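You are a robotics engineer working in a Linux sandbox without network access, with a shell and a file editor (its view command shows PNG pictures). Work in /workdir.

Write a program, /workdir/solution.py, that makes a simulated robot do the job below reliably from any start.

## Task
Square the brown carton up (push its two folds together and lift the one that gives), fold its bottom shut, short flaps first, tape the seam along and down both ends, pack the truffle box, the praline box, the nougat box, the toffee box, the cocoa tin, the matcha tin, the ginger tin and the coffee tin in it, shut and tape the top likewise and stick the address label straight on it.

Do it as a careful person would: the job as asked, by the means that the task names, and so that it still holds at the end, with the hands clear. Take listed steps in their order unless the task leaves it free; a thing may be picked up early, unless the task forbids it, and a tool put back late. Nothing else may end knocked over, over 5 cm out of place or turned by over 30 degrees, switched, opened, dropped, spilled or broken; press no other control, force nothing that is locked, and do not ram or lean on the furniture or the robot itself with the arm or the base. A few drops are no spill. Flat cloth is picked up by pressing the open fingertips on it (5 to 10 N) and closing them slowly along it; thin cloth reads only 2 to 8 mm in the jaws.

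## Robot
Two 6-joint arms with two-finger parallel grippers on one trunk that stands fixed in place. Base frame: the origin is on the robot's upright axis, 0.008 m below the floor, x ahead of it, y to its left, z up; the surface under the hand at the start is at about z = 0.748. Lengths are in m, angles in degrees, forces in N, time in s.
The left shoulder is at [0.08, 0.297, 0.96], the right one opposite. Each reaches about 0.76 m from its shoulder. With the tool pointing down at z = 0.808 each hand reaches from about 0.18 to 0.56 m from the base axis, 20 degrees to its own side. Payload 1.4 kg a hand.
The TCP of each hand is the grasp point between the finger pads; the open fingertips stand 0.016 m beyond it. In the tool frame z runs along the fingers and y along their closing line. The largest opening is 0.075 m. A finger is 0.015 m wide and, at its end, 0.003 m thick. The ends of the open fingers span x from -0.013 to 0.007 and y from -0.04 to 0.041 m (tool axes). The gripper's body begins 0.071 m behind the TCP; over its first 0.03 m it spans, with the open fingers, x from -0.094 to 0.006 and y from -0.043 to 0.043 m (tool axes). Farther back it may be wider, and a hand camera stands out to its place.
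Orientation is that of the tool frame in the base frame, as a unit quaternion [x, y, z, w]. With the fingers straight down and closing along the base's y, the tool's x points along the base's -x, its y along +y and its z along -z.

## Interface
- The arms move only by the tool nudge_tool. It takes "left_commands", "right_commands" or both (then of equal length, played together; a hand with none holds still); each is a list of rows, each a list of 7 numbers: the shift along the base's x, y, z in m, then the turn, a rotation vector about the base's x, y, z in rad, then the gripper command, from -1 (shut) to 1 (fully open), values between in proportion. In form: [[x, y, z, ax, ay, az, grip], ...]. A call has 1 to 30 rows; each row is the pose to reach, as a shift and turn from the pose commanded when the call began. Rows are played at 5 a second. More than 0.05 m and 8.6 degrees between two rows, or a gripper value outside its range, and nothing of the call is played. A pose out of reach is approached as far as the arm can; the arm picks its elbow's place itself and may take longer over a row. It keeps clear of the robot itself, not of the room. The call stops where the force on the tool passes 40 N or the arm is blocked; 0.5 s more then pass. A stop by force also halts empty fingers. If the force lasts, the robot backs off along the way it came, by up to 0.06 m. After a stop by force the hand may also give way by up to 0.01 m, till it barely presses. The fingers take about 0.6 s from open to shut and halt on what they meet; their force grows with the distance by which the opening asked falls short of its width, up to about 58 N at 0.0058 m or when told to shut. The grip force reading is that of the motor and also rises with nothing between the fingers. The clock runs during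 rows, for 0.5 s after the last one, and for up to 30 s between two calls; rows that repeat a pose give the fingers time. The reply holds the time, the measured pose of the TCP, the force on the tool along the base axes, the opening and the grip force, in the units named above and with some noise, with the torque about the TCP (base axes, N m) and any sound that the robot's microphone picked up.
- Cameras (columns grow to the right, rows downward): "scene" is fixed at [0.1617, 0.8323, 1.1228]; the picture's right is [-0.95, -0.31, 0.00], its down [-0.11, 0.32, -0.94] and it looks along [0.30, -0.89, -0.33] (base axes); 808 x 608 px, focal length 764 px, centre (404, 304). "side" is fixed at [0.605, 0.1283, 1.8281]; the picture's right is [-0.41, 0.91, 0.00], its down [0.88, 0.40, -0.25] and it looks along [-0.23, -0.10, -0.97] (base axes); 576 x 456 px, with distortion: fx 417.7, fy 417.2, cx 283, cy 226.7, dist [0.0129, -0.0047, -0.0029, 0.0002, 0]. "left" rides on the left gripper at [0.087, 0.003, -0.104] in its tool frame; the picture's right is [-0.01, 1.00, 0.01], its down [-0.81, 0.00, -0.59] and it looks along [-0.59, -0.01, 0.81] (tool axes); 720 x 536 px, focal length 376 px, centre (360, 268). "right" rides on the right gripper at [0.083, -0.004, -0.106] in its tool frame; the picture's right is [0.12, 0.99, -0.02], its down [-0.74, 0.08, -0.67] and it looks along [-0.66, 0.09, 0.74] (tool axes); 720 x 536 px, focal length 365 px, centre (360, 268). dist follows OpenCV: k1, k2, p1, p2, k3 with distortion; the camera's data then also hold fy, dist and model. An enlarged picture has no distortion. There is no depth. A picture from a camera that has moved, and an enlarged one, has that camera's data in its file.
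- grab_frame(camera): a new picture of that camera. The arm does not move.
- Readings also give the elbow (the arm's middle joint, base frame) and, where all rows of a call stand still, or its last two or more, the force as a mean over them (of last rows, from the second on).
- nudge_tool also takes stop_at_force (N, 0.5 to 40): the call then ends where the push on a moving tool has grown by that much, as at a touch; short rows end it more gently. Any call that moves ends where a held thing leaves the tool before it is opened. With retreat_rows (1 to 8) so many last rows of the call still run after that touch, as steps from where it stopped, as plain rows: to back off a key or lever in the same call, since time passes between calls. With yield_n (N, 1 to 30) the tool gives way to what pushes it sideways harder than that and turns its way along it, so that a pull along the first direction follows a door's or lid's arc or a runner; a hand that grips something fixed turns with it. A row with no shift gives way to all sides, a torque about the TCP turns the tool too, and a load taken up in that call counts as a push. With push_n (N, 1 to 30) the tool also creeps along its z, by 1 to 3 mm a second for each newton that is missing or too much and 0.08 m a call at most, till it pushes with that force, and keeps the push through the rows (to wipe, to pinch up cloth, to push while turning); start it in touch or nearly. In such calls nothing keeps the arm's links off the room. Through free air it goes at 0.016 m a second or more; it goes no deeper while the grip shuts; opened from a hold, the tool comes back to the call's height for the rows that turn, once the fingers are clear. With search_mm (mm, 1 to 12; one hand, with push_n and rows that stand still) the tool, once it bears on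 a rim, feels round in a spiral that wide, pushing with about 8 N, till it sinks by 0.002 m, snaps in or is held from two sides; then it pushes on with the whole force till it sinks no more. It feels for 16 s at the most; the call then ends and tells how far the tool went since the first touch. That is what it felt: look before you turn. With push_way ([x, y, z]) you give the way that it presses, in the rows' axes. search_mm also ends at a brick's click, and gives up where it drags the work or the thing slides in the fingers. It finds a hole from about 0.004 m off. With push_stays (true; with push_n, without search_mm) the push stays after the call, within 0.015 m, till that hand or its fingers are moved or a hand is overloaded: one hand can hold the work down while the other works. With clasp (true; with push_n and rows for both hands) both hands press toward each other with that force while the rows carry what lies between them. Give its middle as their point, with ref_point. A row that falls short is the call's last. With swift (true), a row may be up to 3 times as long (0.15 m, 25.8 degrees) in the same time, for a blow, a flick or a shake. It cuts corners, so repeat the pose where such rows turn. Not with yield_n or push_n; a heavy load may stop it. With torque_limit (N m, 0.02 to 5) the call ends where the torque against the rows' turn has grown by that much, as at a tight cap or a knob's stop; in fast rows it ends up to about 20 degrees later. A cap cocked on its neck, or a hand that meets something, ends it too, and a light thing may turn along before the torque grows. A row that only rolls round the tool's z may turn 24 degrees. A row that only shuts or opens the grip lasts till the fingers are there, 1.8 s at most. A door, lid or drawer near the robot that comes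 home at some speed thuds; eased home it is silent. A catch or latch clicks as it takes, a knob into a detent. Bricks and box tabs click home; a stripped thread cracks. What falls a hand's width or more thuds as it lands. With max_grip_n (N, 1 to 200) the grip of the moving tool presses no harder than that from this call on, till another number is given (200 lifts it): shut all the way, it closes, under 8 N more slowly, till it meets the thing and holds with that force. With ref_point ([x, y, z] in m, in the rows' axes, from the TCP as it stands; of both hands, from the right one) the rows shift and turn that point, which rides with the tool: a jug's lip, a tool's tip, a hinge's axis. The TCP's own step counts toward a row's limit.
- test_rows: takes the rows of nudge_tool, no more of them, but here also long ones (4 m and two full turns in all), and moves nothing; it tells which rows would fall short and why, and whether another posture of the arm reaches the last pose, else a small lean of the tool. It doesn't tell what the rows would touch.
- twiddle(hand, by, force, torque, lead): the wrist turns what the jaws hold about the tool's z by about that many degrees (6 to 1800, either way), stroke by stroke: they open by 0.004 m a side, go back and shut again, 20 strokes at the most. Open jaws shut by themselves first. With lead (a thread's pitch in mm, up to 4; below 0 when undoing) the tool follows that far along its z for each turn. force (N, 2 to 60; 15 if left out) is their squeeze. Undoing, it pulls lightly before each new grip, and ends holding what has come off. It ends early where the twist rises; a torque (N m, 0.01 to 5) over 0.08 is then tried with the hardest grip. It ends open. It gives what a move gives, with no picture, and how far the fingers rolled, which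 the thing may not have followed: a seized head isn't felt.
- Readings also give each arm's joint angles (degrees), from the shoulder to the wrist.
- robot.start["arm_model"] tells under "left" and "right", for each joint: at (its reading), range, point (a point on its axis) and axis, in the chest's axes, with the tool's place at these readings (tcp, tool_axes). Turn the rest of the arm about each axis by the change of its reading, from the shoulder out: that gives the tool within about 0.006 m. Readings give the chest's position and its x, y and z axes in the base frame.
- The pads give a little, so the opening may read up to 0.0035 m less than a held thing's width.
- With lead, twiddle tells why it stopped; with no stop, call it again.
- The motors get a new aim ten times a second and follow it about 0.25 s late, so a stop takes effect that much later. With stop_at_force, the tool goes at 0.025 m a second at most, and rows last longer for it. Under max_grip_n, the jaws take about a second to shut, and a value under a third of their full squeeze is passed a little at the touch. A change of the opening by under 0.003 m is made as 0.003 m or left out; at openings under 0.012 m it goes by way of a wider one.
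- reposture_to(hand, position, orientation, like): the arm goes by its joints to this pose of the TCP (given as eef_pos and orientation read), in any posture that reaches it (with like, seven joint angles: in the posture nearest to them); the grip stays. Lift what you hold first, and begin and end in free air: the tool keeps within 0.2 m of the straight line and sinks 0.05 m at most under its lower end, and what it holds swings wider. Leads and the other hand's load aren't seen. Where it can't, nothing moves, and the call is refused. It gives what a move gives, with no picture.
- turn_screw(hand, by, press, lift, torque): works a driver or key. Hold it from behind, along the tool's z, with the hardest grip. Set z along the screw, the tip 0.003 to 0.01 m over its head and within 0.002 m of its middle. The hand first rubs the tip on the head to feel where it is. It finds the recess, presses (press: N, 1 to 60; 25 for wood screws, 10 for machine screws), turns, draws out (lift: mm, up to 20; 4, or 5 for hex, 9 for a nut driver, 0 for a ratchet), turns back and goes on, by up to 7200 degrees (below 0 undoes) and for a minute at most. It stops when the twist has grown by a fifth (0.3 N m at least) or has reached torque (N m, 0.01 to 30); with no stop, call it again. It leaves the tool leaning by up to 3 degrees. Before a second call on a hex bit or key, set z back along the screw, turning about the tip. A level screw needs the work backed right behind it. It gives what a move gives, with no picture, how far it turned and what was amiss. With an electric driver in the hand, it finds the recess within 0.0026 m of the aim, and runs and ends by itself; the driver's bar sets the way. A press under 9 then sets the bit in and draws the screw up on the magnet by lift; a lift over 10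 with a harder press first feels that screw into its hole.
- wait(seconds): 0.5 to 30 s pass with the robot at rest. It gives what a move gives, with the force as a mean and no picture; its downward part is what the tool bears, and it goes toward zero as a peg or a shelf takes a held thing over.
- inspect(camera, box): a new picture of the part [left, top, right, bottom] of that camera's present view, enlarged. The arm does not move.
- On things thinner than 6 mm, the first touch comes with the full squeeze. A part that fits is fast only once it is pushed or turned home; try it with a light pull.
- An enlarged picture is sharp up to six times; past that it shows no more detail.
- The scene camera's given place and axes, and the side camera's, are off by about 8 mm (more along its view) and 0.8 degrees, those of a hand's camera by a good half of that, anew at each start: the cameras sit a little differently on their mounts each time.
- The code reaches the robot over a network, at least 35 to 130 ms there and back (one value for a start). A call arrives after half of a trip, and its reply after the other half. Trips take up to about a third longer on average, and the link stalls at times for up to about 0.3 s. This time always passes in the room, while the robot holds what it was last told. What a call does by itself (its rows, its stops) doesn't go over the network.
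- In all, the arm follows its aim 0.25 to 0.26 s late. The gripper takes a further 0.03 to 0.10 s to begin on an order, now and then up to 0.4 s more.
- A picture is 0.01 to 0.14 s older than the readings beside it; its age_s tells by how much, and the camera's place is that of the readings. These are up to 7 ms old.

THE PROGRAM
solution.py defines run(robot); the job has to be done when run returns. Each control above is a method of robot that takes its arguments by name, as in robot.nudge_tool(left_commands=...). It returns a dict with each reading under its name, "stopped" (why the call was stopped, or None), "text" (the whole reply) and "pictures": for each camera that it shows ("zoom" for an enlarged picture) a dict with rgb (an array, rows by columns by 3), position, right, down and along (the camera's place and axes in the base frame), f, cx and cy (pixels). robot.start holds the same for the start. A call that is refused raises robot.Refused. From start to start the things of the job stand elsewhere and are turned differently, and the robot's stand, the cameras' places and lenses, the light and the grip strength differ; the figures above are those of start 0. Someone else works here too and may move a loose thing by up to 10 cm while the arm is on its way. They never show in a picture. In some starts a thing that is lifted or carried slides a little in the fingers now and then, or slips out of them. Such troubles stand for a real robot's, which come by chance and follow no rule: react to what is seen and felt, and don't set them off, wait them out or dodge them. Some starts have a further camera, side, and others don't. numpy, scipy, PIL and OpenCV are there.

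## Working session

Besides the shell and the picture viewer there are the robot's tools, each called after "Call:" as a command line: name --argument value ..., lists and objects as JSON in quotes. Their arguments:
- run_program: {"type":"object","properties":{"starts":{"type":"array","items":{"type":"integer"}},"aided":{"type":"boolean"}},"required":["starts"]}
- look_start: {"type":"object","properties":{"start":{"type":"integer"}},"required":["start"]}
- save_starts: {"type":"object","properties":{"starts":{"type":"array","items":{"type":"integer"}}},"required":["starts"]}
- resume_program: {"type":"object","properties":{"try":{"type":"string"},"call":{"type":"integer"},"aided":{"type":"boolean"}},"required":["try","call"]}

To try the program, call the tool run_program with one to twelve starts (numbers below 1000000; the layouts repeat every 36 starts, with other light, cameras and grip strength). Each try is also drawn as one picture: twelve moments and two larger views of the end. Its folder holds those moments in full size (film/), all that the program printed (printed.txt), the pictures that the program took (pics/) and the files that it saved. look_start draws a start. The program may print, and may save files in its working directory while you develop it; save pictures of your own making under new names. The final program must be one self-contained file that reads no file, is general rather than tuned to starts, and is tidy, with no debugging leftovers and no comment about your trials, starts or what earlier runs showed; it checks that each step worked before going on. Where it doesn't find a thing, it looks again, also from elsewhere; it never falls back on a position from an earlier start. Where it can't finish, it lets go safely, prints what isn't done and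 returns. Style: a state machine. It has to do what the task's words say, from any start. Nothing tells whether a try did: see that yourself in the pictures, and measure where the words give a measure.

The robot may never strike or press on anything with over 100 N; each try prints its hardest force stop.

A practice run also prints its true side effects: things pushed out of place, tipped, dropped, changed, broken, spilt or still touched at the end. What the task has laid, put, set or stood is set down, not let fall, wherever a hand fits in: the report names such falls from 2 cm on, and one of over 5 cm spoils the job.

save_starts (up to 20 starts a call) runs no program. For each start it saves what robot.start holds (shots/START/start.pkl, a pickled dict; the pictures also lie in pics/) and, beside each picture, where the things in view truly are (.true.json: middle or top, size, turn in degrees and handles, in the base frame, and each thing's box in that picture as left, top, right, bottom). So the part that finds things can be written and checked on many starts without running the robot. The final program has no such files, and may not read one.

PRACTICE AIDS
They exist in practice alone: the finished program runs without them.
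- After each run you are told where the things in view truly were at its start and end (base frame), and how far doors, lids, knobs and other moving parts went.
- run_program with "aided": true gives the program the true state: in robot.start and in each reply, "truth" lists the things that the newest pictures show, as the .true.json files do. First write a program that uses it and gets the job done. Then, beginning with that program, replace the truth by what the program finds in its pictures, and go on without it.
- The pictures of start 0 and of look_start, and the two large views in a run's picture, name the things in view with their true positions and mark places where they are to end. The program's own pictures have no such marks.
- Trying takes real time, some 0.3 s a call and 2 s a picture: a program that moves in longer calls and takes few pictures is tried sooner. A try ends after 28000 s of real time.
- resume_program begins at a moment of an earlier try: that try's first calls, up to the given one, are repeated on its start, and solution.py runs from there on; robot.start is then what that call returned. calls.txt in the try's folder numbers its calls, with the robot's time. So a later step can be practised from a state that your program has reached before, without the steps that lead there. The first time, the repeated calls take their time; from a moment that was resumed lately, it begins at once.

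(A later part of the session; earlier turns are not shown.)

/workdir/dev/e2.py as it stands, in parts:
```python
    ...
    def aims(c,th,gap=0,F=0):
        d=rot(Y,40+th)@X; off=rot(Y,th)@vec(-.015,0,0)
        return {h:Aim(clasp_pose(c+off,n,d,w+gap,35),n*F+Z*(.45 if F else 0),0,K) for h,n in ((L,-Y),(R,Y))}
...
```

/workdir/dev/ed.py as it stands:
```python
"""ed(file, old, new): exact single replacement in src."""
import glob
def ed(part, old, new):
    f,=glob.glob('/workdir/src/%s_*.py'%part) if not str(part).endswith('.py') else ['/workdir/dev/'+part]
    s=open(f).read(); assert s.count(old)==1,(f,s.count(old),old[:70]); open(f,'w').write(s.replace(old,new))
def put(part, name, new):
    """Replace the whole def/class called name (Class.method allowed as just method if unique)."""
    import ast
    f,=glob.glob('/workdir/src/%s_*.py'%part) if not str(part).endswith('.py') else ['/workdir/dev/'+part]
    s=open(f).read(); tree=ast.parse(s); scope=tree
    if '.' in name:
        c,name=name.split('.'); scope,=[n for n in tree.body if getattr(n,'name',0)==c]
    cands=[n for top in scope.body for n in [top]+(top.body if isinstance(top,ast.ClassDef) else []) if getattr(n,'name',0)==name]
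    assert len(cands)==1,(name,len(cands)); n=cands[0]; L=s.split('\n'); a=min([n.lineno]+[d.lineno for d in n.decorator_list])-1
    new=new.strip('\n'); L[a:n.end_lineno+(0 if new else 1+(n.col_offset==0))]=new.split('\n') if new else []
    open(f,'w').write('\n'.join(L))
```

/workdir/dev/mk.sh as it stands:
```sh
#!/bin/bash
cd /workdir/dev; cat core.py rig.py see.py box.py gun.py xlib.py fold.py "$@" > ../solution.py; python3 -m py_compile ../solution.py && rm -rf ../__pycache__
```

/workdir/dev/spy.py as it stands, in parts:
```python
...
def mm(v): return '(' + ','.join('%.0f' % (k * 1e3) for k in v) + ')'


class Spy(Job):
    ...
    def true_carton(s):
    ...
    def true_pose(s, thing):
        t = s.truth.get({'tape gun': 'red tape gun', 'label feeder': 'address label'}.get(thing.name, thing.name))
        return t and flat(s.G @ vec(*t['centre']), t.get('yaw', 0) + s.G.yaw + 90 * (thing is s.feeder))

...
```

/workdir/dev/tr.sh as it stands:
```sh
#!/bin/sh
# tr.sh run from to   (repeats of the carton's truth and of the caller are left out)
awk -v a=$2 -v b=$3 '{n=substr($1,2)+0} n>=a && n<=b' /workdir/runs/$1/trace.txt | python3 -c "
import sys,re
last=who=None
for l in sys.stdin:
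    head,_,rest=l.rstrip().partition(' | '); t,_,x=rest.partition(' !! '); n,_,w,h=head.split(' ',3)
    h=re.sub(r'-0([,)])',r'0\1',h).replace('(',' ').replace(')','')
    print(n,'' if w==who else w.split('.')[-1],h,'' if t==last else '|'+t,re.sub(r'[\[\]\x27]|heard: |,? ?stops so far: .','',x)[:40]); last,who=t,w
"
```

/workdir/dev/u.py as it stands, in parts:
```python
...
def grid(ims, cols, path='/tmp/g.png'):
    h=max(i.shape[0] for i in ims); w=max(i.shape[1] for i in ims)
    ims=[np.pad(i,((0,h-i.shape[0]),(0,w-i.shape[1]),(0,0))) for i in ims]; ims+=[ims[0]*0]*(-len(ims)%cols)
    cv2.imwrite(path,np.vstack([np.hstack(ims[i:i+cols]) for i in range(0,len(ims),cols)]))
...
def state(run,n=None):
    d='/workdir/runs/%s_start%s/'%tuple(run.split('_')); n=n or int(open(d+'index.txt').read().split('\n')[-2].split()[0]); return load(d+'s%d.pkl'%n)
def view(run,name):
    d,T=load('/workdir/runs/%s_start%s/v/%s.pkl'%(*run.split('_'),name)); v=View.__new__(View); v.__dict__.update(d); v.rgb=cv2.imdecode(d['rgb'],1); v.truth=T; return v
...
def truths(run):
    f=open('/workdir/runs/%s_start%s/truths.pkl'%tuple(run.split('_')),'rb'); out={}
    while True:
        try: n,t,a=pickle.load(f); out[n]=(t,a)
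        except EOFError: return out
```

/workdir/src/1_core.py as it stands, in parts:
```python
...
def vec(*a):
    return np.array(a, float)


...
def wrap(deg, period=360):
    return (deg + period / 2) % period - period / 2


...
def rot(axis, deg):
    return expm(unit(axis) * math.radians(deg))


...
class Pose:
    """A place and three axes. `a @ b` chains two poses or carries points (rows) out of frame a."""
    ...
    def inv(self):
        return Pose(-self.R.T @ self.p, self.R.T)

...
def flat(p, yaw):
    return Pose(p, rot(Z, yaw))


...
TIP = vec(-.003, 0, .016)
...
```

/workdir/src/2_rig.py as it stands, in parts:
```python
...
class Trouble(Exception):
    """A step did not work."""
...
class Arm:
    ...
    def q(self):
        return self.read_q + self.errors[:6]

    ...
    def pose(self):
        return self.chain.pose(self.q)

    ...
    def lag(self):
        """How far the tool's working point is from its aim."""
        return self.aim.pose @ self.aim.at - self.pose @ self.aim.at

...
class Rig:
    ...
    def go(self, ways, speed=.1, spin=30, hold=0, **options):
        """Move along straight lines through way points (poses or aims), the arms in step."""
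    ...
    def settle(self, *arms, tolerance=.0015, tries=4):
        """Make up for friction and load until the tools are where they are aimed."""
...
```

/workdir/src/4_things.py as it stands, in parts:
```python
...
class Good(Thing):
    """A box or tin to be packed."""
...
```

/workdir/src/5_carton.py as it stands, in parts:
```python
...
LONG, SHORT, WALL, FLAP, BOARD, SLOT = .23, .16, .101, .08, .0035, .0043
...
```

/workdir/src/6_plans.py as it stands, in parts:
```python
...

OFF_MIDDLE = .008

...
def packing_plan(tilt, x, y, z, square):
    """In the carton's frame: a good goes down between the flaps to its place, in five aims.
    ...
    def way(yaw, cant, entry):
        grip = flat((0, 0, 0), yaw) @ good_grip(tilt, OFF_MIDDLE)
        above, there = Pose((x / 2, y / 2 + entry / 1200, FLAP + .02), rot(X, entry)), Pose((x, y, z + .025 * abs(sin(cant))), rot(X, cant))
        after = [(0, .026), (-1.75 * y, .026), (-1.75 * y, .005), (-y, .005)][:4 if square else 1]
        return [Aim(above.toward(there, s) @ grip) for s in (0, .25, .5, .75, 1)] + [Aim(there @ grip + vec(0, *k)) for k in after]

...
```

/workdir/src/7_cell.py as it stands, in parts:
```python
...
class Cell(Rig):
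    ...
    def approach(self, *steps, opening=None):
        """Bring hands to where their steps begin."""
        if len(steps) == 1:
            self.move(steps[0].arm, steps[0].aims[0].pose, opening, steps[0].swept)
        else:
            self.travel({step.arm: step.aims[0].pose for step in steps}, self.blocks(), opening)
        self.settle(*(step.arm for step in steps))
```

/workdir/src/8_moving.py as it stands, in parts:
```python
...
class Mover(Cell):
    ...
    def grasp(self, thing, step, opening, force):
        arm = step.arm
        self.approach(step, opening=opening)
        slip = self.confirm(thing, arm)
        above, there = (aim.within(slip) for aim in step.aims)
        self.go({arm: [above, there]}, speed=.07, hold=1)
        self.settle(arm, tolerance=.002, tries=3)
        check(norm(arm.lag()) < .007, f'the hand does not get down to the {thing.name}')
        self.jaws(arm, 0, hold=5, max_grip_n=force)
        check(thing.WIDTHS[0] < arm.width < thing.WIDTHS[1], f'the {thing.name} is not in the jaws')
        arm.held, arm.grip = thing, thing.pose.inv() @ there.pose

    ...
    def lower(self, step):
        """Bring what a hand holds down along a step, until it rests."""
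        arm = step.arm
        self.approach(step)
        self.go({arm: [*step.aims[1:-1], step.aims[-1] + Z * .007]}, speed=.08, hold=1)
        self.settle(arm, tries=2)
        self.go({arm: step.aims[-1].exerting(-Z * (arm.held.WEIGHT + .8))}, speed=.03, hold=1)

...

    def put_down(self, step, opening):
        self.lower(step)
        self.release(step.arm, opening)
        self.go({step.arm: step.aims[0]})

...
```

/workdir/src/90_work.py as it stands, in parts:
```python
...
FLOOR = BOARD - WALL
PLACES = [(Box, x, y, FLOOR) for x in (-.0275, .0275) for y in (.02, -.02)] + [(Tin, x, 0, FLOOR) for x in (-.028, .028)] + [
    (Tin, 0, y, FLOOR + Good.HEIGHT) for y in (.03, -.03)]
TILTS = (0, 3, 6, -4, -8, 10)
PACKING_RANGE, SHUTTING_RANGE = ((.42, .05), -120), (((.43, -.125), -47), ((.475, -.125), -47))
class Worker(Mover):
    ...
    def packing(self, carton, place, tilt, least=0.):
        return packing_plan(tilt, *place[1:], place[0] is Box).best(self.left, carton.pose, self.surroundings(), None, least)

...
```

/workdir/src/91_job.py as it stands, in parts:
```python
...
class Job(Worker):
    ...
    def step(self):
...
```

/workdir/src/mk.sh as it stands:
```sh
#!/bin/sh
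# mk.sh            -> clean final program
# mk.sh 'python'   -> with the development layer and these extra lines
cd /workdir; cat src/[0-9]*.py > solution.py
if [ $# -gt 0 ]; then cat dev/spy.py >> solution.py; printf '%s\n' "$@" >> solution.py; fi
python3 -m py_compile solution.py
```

View /tmp/g.png

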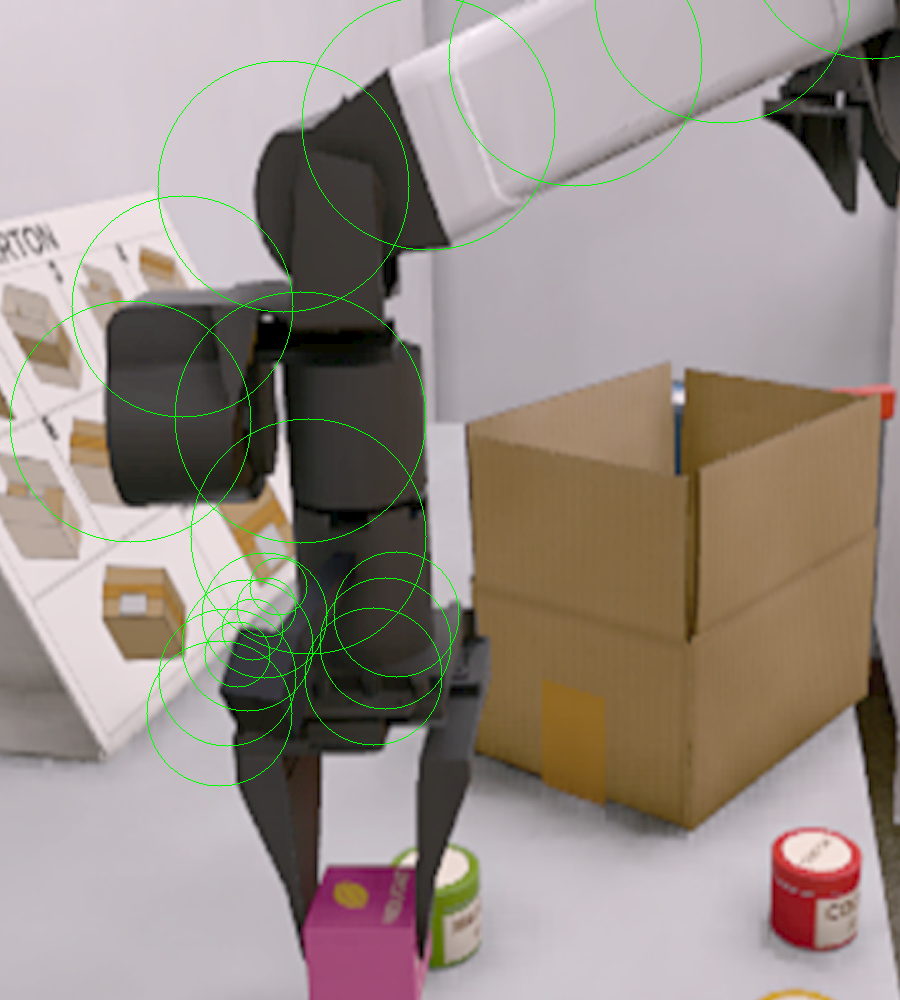

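```bash
cd /workdir/dev; cat >> u.py <<'EOF'
def inside(run, calls, n0=None):
    job=state(run,n0); T=truths(run); last={}
    for n in calls:
        if n not in T: continue
        t,a=T[n]; job.truth=t; m,yaw,*_=job.true_carton(); C=flat((*m[:2],job.table.z),yaw).inv()
        p=C@job.left.chain.pose(a[0][0]); s='%d tip%s z%s'%(n,mm(p@TIP),np.round(p.R[:2,2]*57).astype(int))
        for g in job.goods:
            k=t.get(g.name); q=C@(job.G@vec(*k['centre']))
            if abs(q[0])<.12 and abs(q[1])<.09:
                d=' %s%s y%.0f t%.0f'%(g.name[:4],mm(q),wrap(k.get('yaw',0)-yaw,90),k.get('tilt',0))
                if d!=last.get(g.name): s+=d; last[g.name]=d
        print(s)
EOF
./q <<'EOF'
from u import *
inside('069_1',[*range(446,455),*range(469,480),*range(496,509),*range(524,537),*range(553,560),*range(575,581),*range(595,601),*range(618,625)])
EOF
```

```text
446 tip(-16,21,38) z[0 8] pral(-23,21,40) y0 t8
447 tip(-16,17,28) z[0 7] pral(-23,17,30) y0 t7
448 tip(-17,19,29) z[0 8] pral(-21,18,24) y-1 t5
449 tip(-17,19,53) z[0 7]
450 tip(-16,-14,54) z[0 7]
451 tip(-18,-1,34) z[0 8] pral(-22,24,24) y0 t6
452 tip(-17,1,35) z[0 8] pral(-21,25,24) y-1 t6
453 tip(-16,2,34) z[0 8] pral(-19,56,24) y1 t5
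454 tip(-3,21,221) z[ 0 10]
469 tip(-15,-22,38) z[0 4] toff(-21,-21,41) y0 t4
470 tip(-15,-19,32) z[0 4] toff(-22,-18,35) y0 t3
471 tip(-15,-18,33) z[0 4] toff(-22,-17,35) y0 t4
472 tip(-16,-18,27) z[0 4] toff(-22,-17,30) y0 t4
473 tip(-15,-18,28) z[0 4] toff(-21,-16,24) y-1 t5
474 tip(-16,-18,49) z[0 4]
475 tip(-17,19,53) z[0 4]
476 tip(-17,4,30) z[0 4] toff(-18,-23,24) y2 t6
477 tip(-16,2,32) z[0 4] toff(-18,-24,24) y2 t6
478 tip(-16,0,33) z[0 4] pral(-19,57,24) y0 t5 toff(-16,-57,24) y1 t6
479 tip(-2,-2,222) z[0 9]
496 tip(10,19,224) z[ 6 10] truf(16,19,225) y-1 t10
497 tip(21,21,53) z[5 5] truf(24,21,56) y-1 t5
498 tip(23,23,49) z[6 4] truf(26,23,53) y0 t11
499 tip(29,29,31) z[7 5] truf(29,29,36) y-2 t35 pral(-26,57,24) y-1 t6 toff(-17,-56,24) y1 t6
500 tip(27,30,29) z[6 6] truf(28,29,35) y-3 t32 toff(-17,-56,24) y1 t5
501 tip(29,30,16) z[7 6] truf(28,29,35) y-3 t30
502 tip(24,14,49) z[6 3] truf(22,23,24) y-3 t5
503 tip(21,-18,52) z[6 3]
504 tip(25,-15,53) z[6 4]
505 tip(25,-1,37) z[6 4] truf(22,26,24) y-2 t6
506 tip(25,1,33) z[6 4] truf(22,27,24) y-1 t6
507 tip(24,2,32) z[6 4] truf(22,57,24) y0 t6 pral(-27,57,24) y0 t7 toff(-16,-57,24) y1 t5
508 tip(10,19,216) z[6 9]
524 tip(8,-1,223) z[ 0 10] noug(16,-1,221) y0 t11
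525 tip(24,3,54) z[0 9] pral(-27,57,24) y0 t6 noug(28,5,53) y0 t12 toff(-14,-44,34) y6 t33
526 tip(21,-25,25) z[-1  2] truf(21,57,24) y0 t6 pral(-29,57,24) y0 t6 noug(27,-23,26) y0 t5 toff(-23,-51,29) y3 t93
527 tip(22,-26,25) z[0 2] noug(28,-25,25) y0 t5
528 tip(22,-26,25) z[0 2]
529 tip(22,-23,24) z[0 2] truf(22,57,24) y0 t6 noug(28,-24,25) y0 t7 toff(-23,-51,30) y3 t93
530 tip(22,-25,42) z[0 1] truf(22,56,24) y0 t6 pral(-28,57,24) y0 t6 noug(28,-25,24) y0 t7 toff(-23,-51,29) y2 t94
531 tip(23,9,46) z[0 1] noug(29,-25,24) y1 t7 toff(-22,-51,29) y3 t94
532 tip(22,20,49) z[0 3]
533 tip(20,6,30) z[0 3] truf(21,56,24) y0 t6 noug(28,-25,24) y1 t7 toff(-22,-52,29) y3 t94
534 tip(21,5,34) z[0 4]
535 tip(20,1,36) z[0 5] truf(21,57,24) y0 t6 pral(-28,56,24) y0 t6 noug(30,-55,24) y2 t7 toff(-19,-52,29) y2 t96
536 tip(9,-6,221) z[ 0 10]
553 tip(-15,6,33) z[-6  4] coco(-18,7,33) y16 t4
554 tip(-18,3,31) z[-6  4] toff(-20,-54,29) y2 t96 coco(-21,4,30) y16 t4
555 tip(-18,2,35) z[-6  4] truf(22,57,24) y0 t6 toff(-19,-53,29) y2 t96 coco(-21,2,35) y16 t4
556 tip(-19,2,33) z[-6  4] truf(21,57,24) y0 t6 toff(-18,-54,29) y2 t96 coco(-22,3,33) y16 t5
557 tip(-16,2,33) z[-6  4] truf(22,56,24) y1 t6 pral(-27,56,24) y1 t6 noug(31,-55,24) y3 t7 toff(-21,-57,29) y1 t97 coco(-20,6,24) y16 t5
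558 tip(-16,-2,54) z[-6  3] truf(21,56,25) y1 t4 pral(-28,56,24) y1 t6 noug(30,-56,24) y3 t7 toff(-20,-54,29) y3 t97 coco(-21,5,24) y16 t5
559 tip(-6,5,222) z[-6  9]
575 tip(25,1,29) z[6 4] coco(-29,7,25) y16 t7 ging(25,1,32) y34 t38
576 tip(23,-1,30) z[6 3] coco(-30,7,25) y16 t5 ging(22,-1,32) y35 t39
577 tip(23,-1,29) z[6 3] coco(-30,7,25) y16 t6
578 tip(22,1,29) z[6 4] truf(21,56,24) y1 t4 noug(30,-57,24) y0 t7 toff(-21,-55,29) y3 t97 coco(-30,7,25) y16 t5 ging(22,-1,32) y34 t39
579 tip(21,-3,46) z[5 3] truf(22,56,24) y1 t4 pral(-27,56,24) y1 t6 toff(-20,-54,29) y3 t97 coco(-29,7,25) y16 t6 ging(23,-0,32) y34 t39
580 tip(10,6,218) z[5 9]
595 tip(14,34,72) z[8 9] coff(1,32,74) y-27 t7
596 tip(14,34,72) z[8 9]
597 tip(12,31,62) z[7 9] coco(-28,7,25) y16 t6 ging(23,-4,32) y32 t38 coff(-0,29,64) y-27 t7
598 tip(13,32,62) z[8 9] coco(-28,7,25) y16 t7 coff(-1,32,61) y-27 t1
599 tip(14,33,86) z[8 9]
600 tip(15,25,218) z[ 8 11]
618 tip(10,-23,79) z[ 4 -7] matc(3,-22,81) y-4 t7
619 tip(12,-23,78) z[ 4 -7] coco(-28,7,25) y15 t7 matc(2,-22,80) y-4 t7
620 tip(11,-22,77) z[ 4 -7] coco(-29,7,25) y15 t7 matc(2,-21,80) y-3 t7 ging(23,-4,32) y32 t37 coff(-2,33,61) y-27 t1
621 tip(7,-18,75) z[ 3 -7] noug(30,-57,24) y0 t6 coco(-31,8,25) y12 t7 matc(-3,-17,78) y-3 t6 ging(20,-1,31) y29 t29 coff(-3,35,61) y-30 t1
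622 tip(11,-22,66) z[ 4 -8] truf(22,56,24) y1 t5 toff(-20,-54,29) y0 t97 coco(-33,8,25) y9 t8 matc(6,-16,64) y0 t15 ging(14,-5,22) y27 t0 coff(-4,38,61) y-34 t3
623 tip(11,-28,79) z[ 4 -9] toff(-20,-54,29) y-1 t97 matc(10,-22,65) y8 t19
624 tip(12,-4,213) z[4 8] toff(-20,-54,29) y2 t97 matc(5,-18,65) y8 t16
```

```bash
cd /workdir/dev; python3 - <<'EOF'
from ed import *
ed(6, "Pose((x / 2, y / 2 + entry / 1200, FLAP + .02), rot(X, entry))", "Pose((x, y / 2 + entry / 1200, FLAP + .02), rot(X, entry))")
EOF
./q <<'EOF'
import u
from u import *
job=state('068_1',429); c=job.carton
T=(-8,-4,0,4,6,8,10,12,14,17)
print(T)
for off in (.004,.008):
  u.OFF_MIDDLE=off; packing_plan.cache_clear()
  for place in [(Box,x,y,FLOOR) for x in (-.033,.033) for y in (.018,-.018)]+[(Tin,x,0,FLOOR) for x in (-.033,.033)]+[(Tin,0,y,FLOOR+.0365) for y in (.04,-.04)]:
    print(off,place[1:3], [max(0,round(job.packing(c,place,t).merit*100)) for t in T])
EOF
```

```text
(-8, -4, 0, 4, 6, 8, 10, 12, 14, 17)
0.004 (-0.033, 0.018) [0, 0, 3, 12, 21, 25, 27, 27, 24, 17]
0.004 (-0.033, -0.018) [0, 0, 3, 12, 26, 35, 34, 33, 24, 17]
0.004 (0.033, 0.018) [0, 0, 3, 12, 26, 32, 35, 37, 24, 14]
0.004 (0.033, -0.018) [0, 0, 3, 12, 26, 35, 34, 33, 24, 17]
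0.004 (-0.033, 0) [0, 0, 3, 12, 26, 40, 54, 44, 32, 39]
0.004 (0.033, 0) [0, 0, 3, 13, 26, 40, 54, 44, 37, 39]
0.004 (0, 0.04) [38, 34, 29, 21, 1, 0, 0, 0, 0, 0]
0.004 (0, -0.04) [38, 33, 27, 21, 1, 0, 0, 0, 0, 0]
0.008 (-0.033, 0.018) [0, 0, 0, 22, 21, 24, 26, 21, 6, 0]
0.008 (-0.033, -0.018) [0, 0, 0, 34, 36, 35, 34, 21, 6, 0]
0.008 (0.033, 0.018) [0, 0, 0, 22, 27, 31, 34, 21, 6, 0]
0.008 (0.033, -0.018) [0, 0, 0, 34, 36, 35, 34, 21, 6, 0]
0.008 (-0.033, 0) [0, 0, 0, 34, 48, 62, 41, 34, 44, 21]
0.008 (0.033, 0) [0, 0, 0, 34, 48, 62, 41, 34, 44, 21]
0.008 (0, 0.04) [32, 29, 24, 14, 0, 0, 0, 0, 0, 0]
0.008 (0, -0.04) [32, 27, 21, 14, 0, 0, 0, 0, 0, 0]
```

```bash
cd /workdir/dev; ./q <<'EOF'
from u import *
grid([cv2.resize(view('069_1',n).rgb[:,:,::-1],(540,402),interpolation=cv2.INTER_AREA) for n in ('491l','547l','589l','613l')],2)
EOF
```

```text
(no output)
```

View /tmp/g.png

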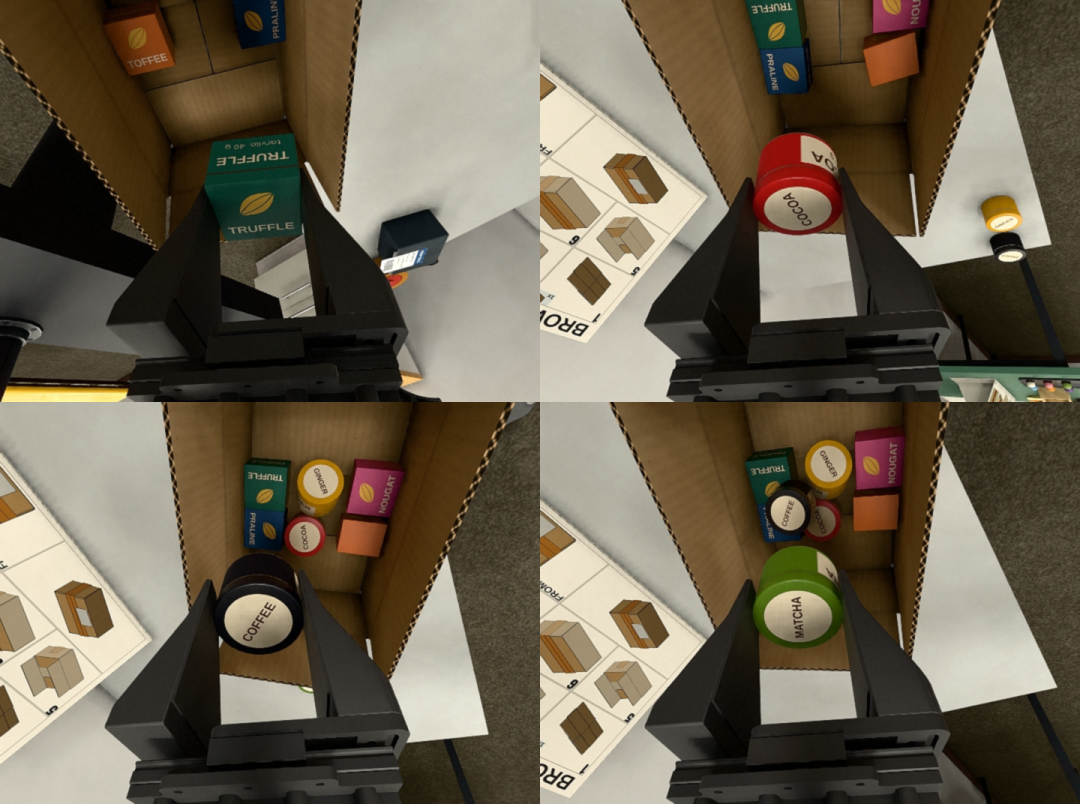

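```bash
cd /workdir/dev; python3 - <<'EOF'
from ed import *
ed(6, "OFF_MIDDLE = .008", "OFF_MIDDLE = .005")
ed(90, """PLACES = [(Box, x, y, FLOOR) for x in (-.0275, .0275) for y in (.02, -.02)] + [(Tin, x, 0, FLOOR) for x in (-.028, .028)] + [
    (Tin, 0, y, FLOOR + Good.HEIGHT) for y in (.03, -.03)]""",
"""PLACES = [(Box, x, y, FLOOR) for x in (-.033, .033) for y in (.02, -.02)] + [(Tin, x, 0, FLOOR) for x in (-.033, .033)] + [
    (Tin, 0, y, FLOOR + Good.HEIGHT) for y in (.039, -.039)]""")
ed(90, "TILTS = (0, 3, 6, -4, -8, 10)", "TILTS = (9, 11, 7, -4, -8)")
ed(8, """        arm = step.arm
        self.approach(step)
        self.go({arm: [*step.aims[1:-1], step.aims[-1] + Z * .007]}, speed=.08, hold=1)
        self.settle(arm, tries=2)
""", """        arm = step.arm
        self.go({arm: [*step.aims[1:-1], step.aims[-1] + Z * .007]}, speed=.08, hold=1)
        if arm.lag()[2] < -.011:
            self.go({arm: step.aims[-2::-1]})
            raise Trouble(f'something lies where the {arm.held.name} is to go')
        self.settle(arm, tries=2)
""")
ed(8, """    def put_down(self, step, opening):
        self.lower(step)""", """    def put_down(self, step, opening):
        self.approach(step)
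        self.lower(step)""")
EOF
cd ..; src/mk.sh "def UNTIL(job): return sum(job.failures.values())>1 or job.n>950" "RESUME=429" "def HOOK(job): job.failures.clear()"
```

```text
(no output)
```

Call:
resume_program --try "068_start1" --call 429 --aided true

```text
start 1: the program ran to its end; ended at 1338 s after 414 calls; force stops 0; side effects: none; picture: runs/070_start1/film.png
truly, at the start (base frame, m): brown carton middle [0.449, 0.033, 0.741], turned -77.0 degrees; truffle box middle [0.644, 0.073, 0.757], turned 122.0 degrees; brown carton inside top [0.406, 0.023, 0.823], turned -77.0 degrees; praline box middle [0.416, 0.324, 0.757], turned 47.0 degrees; nougat box middle [0.547, 0.418, 0.757], turned -84.0 degrees; toffee box middle [0.671, 0.206, 0.757], turned -5.0 degrees; cocoa tin middle [0.755, 0.239, 0.758], turned -164.0 degrees; matcha tin middle [0.541, 0.311, 0.758], turned -94.0 degrees; ginger tin middle [0.357, 0.407, 0.758], turned -153.0 degrees; coffee tin middle [0.512, 0.193, 0.758], turned 143.0 degrees; address label middle [0.443, -0.511, 0.814], turned -115.0 degrees; label feeder middle [0.473, -0.525, 0.777], turned -115.0 degrees; red tape gun middle [0.495, -0.345, 0.768], turned -4.0 degrees; brown carton right bottom flap middle [0.407, -0.177, 0.744], turned to -0.0 degrees (shut 90.0, open 0.0); brown carton back bottom flap middle [0.395, -0.143, 0.751], turned to 0.0 degrees (shut 90.0, open 0.0); brown carton left wall middle [0.442, 0.067, 0.748], turned to 2.0 degrees (shut 90.0, open 0.0)
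truly, at the end (base frame, m): brown carton middle [0.556, -0.073, 0.792], turned -48.0 degrees; brown carton inside top [0.495, -0.128, 0.747], turned -48.0 degrees; nougat box middle [0.472, -0.187, 0.763], turned -138.0 degrees; cocoa tin middle [0.477, -0.114, 0.764], turned -31.0 degrees; matcha tin middle [0.472, -0.158, 0.8], turned -94.0 degrees; coffee tin middle [0.528, -0.107, 0.8], turned 75.0 degrees; address label middle [0.522, -0.501, 0.815], turned -91.0 degrees; label feeder middle [0.476, -0.525, 0.777], turned -116.0 degrees; red tape gun middle [0.49, -0.357, 0.768], turned -3.0 degrees; brown carton back wall middle [0.439, -0.187, 0.792], turned to 92.4 degrees (shut 90.0, open 0.0); brown carton back top flap middle [0.469, -0.16, 0.842], turned to 90.3 degrees (shut 90.0, open 0.0); brown carton right top flap middle [0.547, -0.188, 0.835], turned to 94.9 degrees (shut 90.0, open 0.0); brown carton right wall middle [0.575, -0.217, 0.792], turned to 87.6 degrees (shut 90.0, open 0.0); brown carton back bottom flap middle [0.469, -0.16, 0.741], turned to 90.0 degrees (shut 90.0, open 0.0); brown carton left top flap middle [0.448, -0.072, 0.837], turned to 92.1 degrees (shut 90.0, open 0.0); brown carton right bottom flap middle [0.547, -0.188, 0.745], turned to 89.7 degrees (shut 90.0, open 0.0)
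truly, parts that move: brown carton right bottom flap turns from 90 (shut) to 0 (open) degrees: -0 at the start, -0 to 89.9 on the way, 89.7 at the end; brown carton back bottom flap turns from 90 (shut) to 0 (open) degrees: 0 at the start, 0 to 90.1 on the way, 90 at the end; brown carton left wall turns from 90 (shut) to 0 (open) degrees: 2 at the start, 2 to 87.6 on the way, 87.6 at the end; brown carton back top flap turns from 90 (shut) to 0 (open) degrees: 1.1 at the start, 0.5 to 90.4 on the way, 90.3 at the end; brown carton right top flap turns from 90 (shut) to 0 (open) degrees: 0.4 at the start, -1.1 to 167.2 on the way, 94.9 at the end; brown carton left top flap turns from 90 (shut) to 0 (open) degrees: 0.1 at the start, -0 to 162.6 on the way, 92.1 at the end; brown carton back wall turns from 90 (shut) to 0 (open) degrees: 92.4 at the start, 92.4 to 92.4 on the way, 92.4 at the end; brown carton right wall turns from 90 (shut) to 0 (open) degrees: 87.6 at the start, 87.6 to 87.6 on the way, 87.6 at the end
resumed 068_start1 429.0
= pack -> pack #452 688s cpu1
= pack -> pack #477 730s cpu2
= pack -> pack #500 772s cpu2
  #503 nougat box off (-1,4) 0
= pack -> pack #523 815s cpu3
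= pack -> pack #544 850s cpu5
= pack -> pack #562 881s cpu6
  #566 coffee tin off (-4,2) 0
= pack -> pack #583 914s cpu7
  #587 matcha tin off (-2,5) 0
= pack -> pack #601 948s cpu8
  #605 see 0.48 (422,55,53) y-120 UP c90 f3/0/1/-1 | T(423,58,53) y-120 t90 c88 f0/0/1/-3
= pack -> stand #605 951s cpu10
  #620 see 0.55 (479,-122,53) y-49 UP c90 f3/-1/0/-1 | T(477,-122,53) y-49 t90 c88 f-1/0/1/-3
= stand -> stand #620 975s cpu12
= stand -> fold #620 975s cpu13
  #641 see 0.56 (497,-128,53) y-47 UP c90 f69/-1/1/-3 | T(494,-126,53) y-46 t90 c88 f68/0/1/-3
= fold -> fold #641 1000s cpu14
  #662 see 0.58 (496,-128,53) y-47 UP c90 f69/65/0/-3 | T(493,-124,53) y-46 t90 c88 f66/70/1/-3
= fold -> fold #662 1030s cpu15
  #678 see 0.58 (497,-128,53) y-46 UP c90 f93/66/1/-3 | T(495,-126,53) y-46 t90 c88 f95/70/1/-3
= fold -> fold #678 1050s cpu16
  #693 see 0.58 (500,-133,53) y-48 UP c90 f93/93/0/-3 | T(497,-129,53) y-48 t90 c88 f95/92/1/-3
= fold -> fold #693 1073s cpu17
  #713 see 0.59 (499,-132,53) y-48 UP c90 f93/93/42/-3 | T(497,-129,53) y-48 t90 c88 f95/92/41/-3
= fold -> fold #713 1099s cpu19
  #733 see 0.57 (500,-131,53) y-48 UP c90 f93/93/42/42 | T(498,-129,53) y-48 t90 c88 f95/92/41/40
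= fold -> fold #733 1125s cpu20
= fold -> tape #733 1125s cpu20
  !! 777 cut_tape.press_roller None ['heard: snap']
  #785 see 0.62 (495,-129,53) y-48 UP c90 f90/90/89/91 | T(498,-130,53) y-48 t90 c88 f95/92/90/90
= tape -> lay_gun_down #785 1216s cpu21
= lay_gun_down -> label #794 1240s cpu23
  #799 see 0.60 (501,-134,53) y-48 UP c90 f90/90/89/90 | T(498,-130,53) y-48 t90 c88 f95/92/90/90
= label -> return_gun #828 1309s cpu25
= return_gun -> return_gun #842 1332s cpu25
= return_gun -> clear_hands #842 1332s cpu25
= clear_hands -> None #843 1338s cpu25
```

View /workdir/runs/070_start1/film.png

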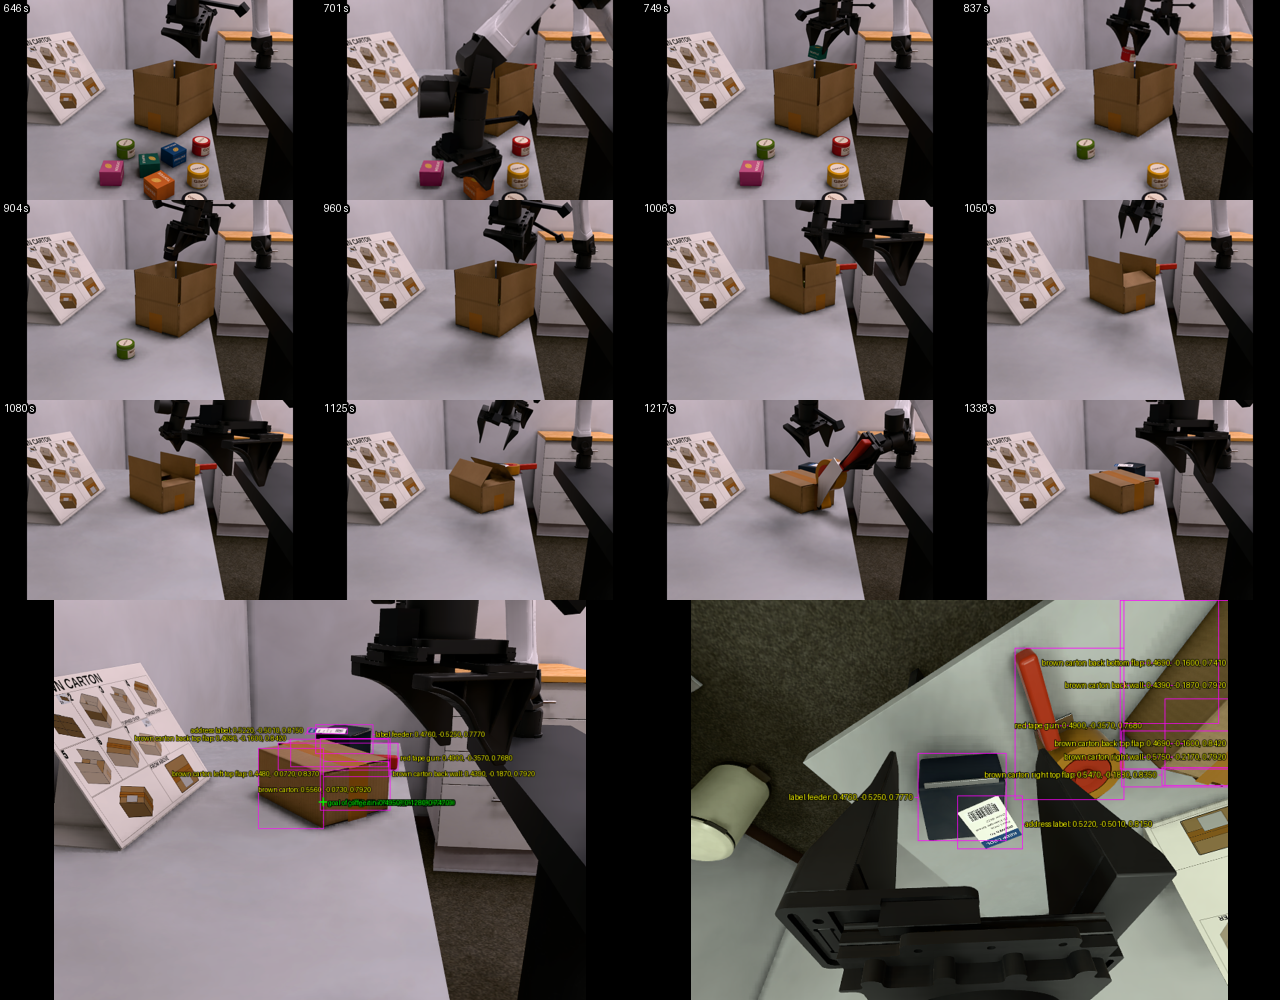

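```bash
cd /workdir
dev/tr.sh 070_start1 799 830 | cut -c1-150; cd dev; ./q <<'EOF'
from u import *
inside('070_1',[452,477,500,523,544,562,583,601,615,690])
EOF
```

```text
#800 travel r 372,-497,76 e 2,-1,1 F 0,2,1 w25 |T(498,-130,53) y-48 t90 c88 f95/92/90/90 
#801 settle r 369,-496,75 e -1,0,-1 F 0,0,1 w25  
#803 stick_label r 395,-496,74 e -14,-1,-1 F -6,0,2 w25  
#804 settle r 396,-496,74 e -13,-1,-1 F -10,-2,4 w25  
#805  r 397,-495,73 e -12,0,-1 F -14,-2,6 w25  
#806  r 397,-495,73 e -11,0,-2 F -18,-6,8 w25  
#807  r 398,-494,73 e -11,1,-2 F -22,-6,10 w26  
#808 jaws r 450,-485,81 e 41,10,6 F -6,0,2 w0  
#809 stick_label r 412,-471,161 e 44,4,6 F 0,1,-1 w0  
#810 travel r 506,-79,171 e 0,-1,-2 F 2,0,0 w0 l 289,450,243 e 2,-2,1 F 2,0,0 w75  
#811 settle r 506,-77,172 e 0,1,-1 F 2,1,1 w0  
#812 stick_label r 510,-76,120 e 3,1,7 F 0,-1,0 w0  
#813 settle r 505,-78,112 e -2,-1,-1 F -1,0,1 w0  
#814 travel l 564,-132,135 e 2,3,6 F -1,0,0 w0  
#815 settle l 561,-136,130 e -1,-1,1 F -3,2,1 w0  
#816 dab l 551,-129,100 e -5,3,-7 F -3,2,8 w0  
#817 stick_label r 506,-78,110 e -1,-1,-1 F 0,0,1 w12  
#818  r 454,-89,145 e -4,-1,-8 F 1,0,-3 w12  
#819 travel r 280,-454,241 e -1,1,-1 F 0,0,-2 w12  
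#820 back_off l 548,-133,109 e -7,-1,-13 F 7,-3,-1 w0  
#822 travel l 534,-108,123 e 1,-1,0 F 3,-4,0 w0  
#823 dab l 525,-100,100 e -7,6,-7 F -1,1,6 w0  
#824 back_off l 529,-104,119 e -3,1,-3 F 5,-5,-1 w0  
#825 travel l 509,-83,124 e -1,-2,0 F 3,-3,-1 w0  
#826 settle l 509,-81,123 e -1,0,0 F 2,-4,0 w0  
#827 dab l 500,-74,100 e -8,6,-7 F 1,-2,10 w0  
#828 back_off l 508,-77,116 e -1,3,-6 F -4,2,-1 w0  
#829 travel r 308,-704,73 e 1,2,1 F -2,5,1 w45  
#830 settle r 307,-708,73 e -1,-2,1 F 0,0,0 w45  
452 tip(-27,20,218) z[-11   9] pral(-22,57,24) y0 t6
477 tip(-27,-3,222) z[-7  9] toff(-22,-56,24) y1 t6
500 tip(31,19,218) z[11  9] truf(28,57,25) y0 t7 pral(-22,57,24) y0 t5
523 tip(28,-4,224) z[7 9] noug(27,-57,24) y0 t6 toff(-23,-57,24) y0 t6
544 tip(-28,11,214) z[-9  9] truf(27,57,25) y0 t7 pral(-22,56,24) y0 t5 toff(-23,-56,24) y0 t6 coco(-29,-4,25) y17 t8
562 tip(29,9,219) z[9 9] truf(28,57,25) y0 t7 pral(-22,57,24) y0 t6 toff(-24,-56,24) y0 t6 coco(-29,-3,25) y17 t8 ging(33,-2,26) y26 t9
583 tip(-1,34,220) z[-7 12] pral(-22,57,24) y0 t5 coff(4,38,61) y33 t1
601 tip(4,-12,221) z[7 6] matc(3,-35,61) y43 t1
615 tip(-305,97,256) z[ 21 -18] truf(27,57,25) y0 t7 pral(-23,56,24) y0 t6 noug(26,-57,24) y0 t6 coco(-28,-4,25) y18 t8 matc(2,-36,61) y43 t1 coff(3,37,61) y34 t1
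690 tip(-191,95,266) z[28 -6] truf(25,57,25) y0 t6 pral(-28,56,24) y2 t5 toff(-27,-57,24) y2 t6 coco(-26,-4,25) y17 t7 matc(4,-37,61) y44 t2 ging(28,-2,25) y27 t7 coff(2,38,61) y34 t1
```

```bash
cd /workdir/dev; ls ../runs/070_start1/pics | tail -5; ls ../runs/070_start1/pics | wc -l; ./q <<'EOF'
from u import *
job=state('070_1',794); T=truths('070_1'); arm=job.right
F=job.feeder.pose; print('thought',F.p,F.yaw); j2=state('070_1',828); print('confirmed',j2.feeder.pose.p,j2.feeder.pose.yaw)
job.truth=T[801][0]; TF=job.true_pose(job.feeder); print('true',TF.p,TF.yaw, T[801][0]['address label'], T[801][0]['label feeder'])
TF=flat((*TF.p[:2],job.table.z),TF.yaw)
for n in (801,803,805,807,808):
    p=TF.inv()@arm.chain.pose(T[n][1][1][0]); print(n,mm(p@TIP),p.R.T.round(2).tolist())
grid([view('070_1','802r').rgb[:,:,::-1]],1)
EOF
```

```text
862_right.png
892_right.json
892_right.png
903_right.json
903_right.png
178
thought [ 0.444 -0.509  0.74 ] -25.4750866054786
confirmed [ 0.443 -0.511  0.74 ] -25.18379051663666
true [ 0.443 -0.509  0.817] -25.112679775066184 {'name': 'address label', 'centre': [0.443, -0.511, 0.814], 'size': [0.065, 0.1, 0.0], 'yaw': -115.0, 'tilt': 0, 'foot_top_z': [0.814, 0.815], 'n': 801} {'name': 'label feeder', 'centre': [0.473, -0.525, 0.777], 'size': [0.12, 0.118, 0.075], 'yaw': -115.0, 'tilt': 0, 'foot_top_z': [0.739, 0.814], 'n': 801}
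801 (-72,-19,75) [[-0.86, 0.5, 0.0], [0.36, 0.61, 0.71], [0.36, 0.61, -0.71]]
803 (-49,-8,74) [[-0.85, 0.52, 0.03], [0.39, 0.6, 0.7], [0.34, 0.61, -0.72]]
805 (-48,-6,73) [[-0.85, 0.52, 0.05], [0.4, 0.6, 0.69], [0.33, 0.6, -0.73]]
807 (-47,-5,73) [[-0.86, 0.51, 0.04], [0.4, 0.61, 0.68], [0.33, 0.6, -0.73]]
808 (-4,26,81) [[-0.89, 0.43, -0.15], [0.18, 0.63, 0.75], [0.42, 0.64, -0.64]]
```

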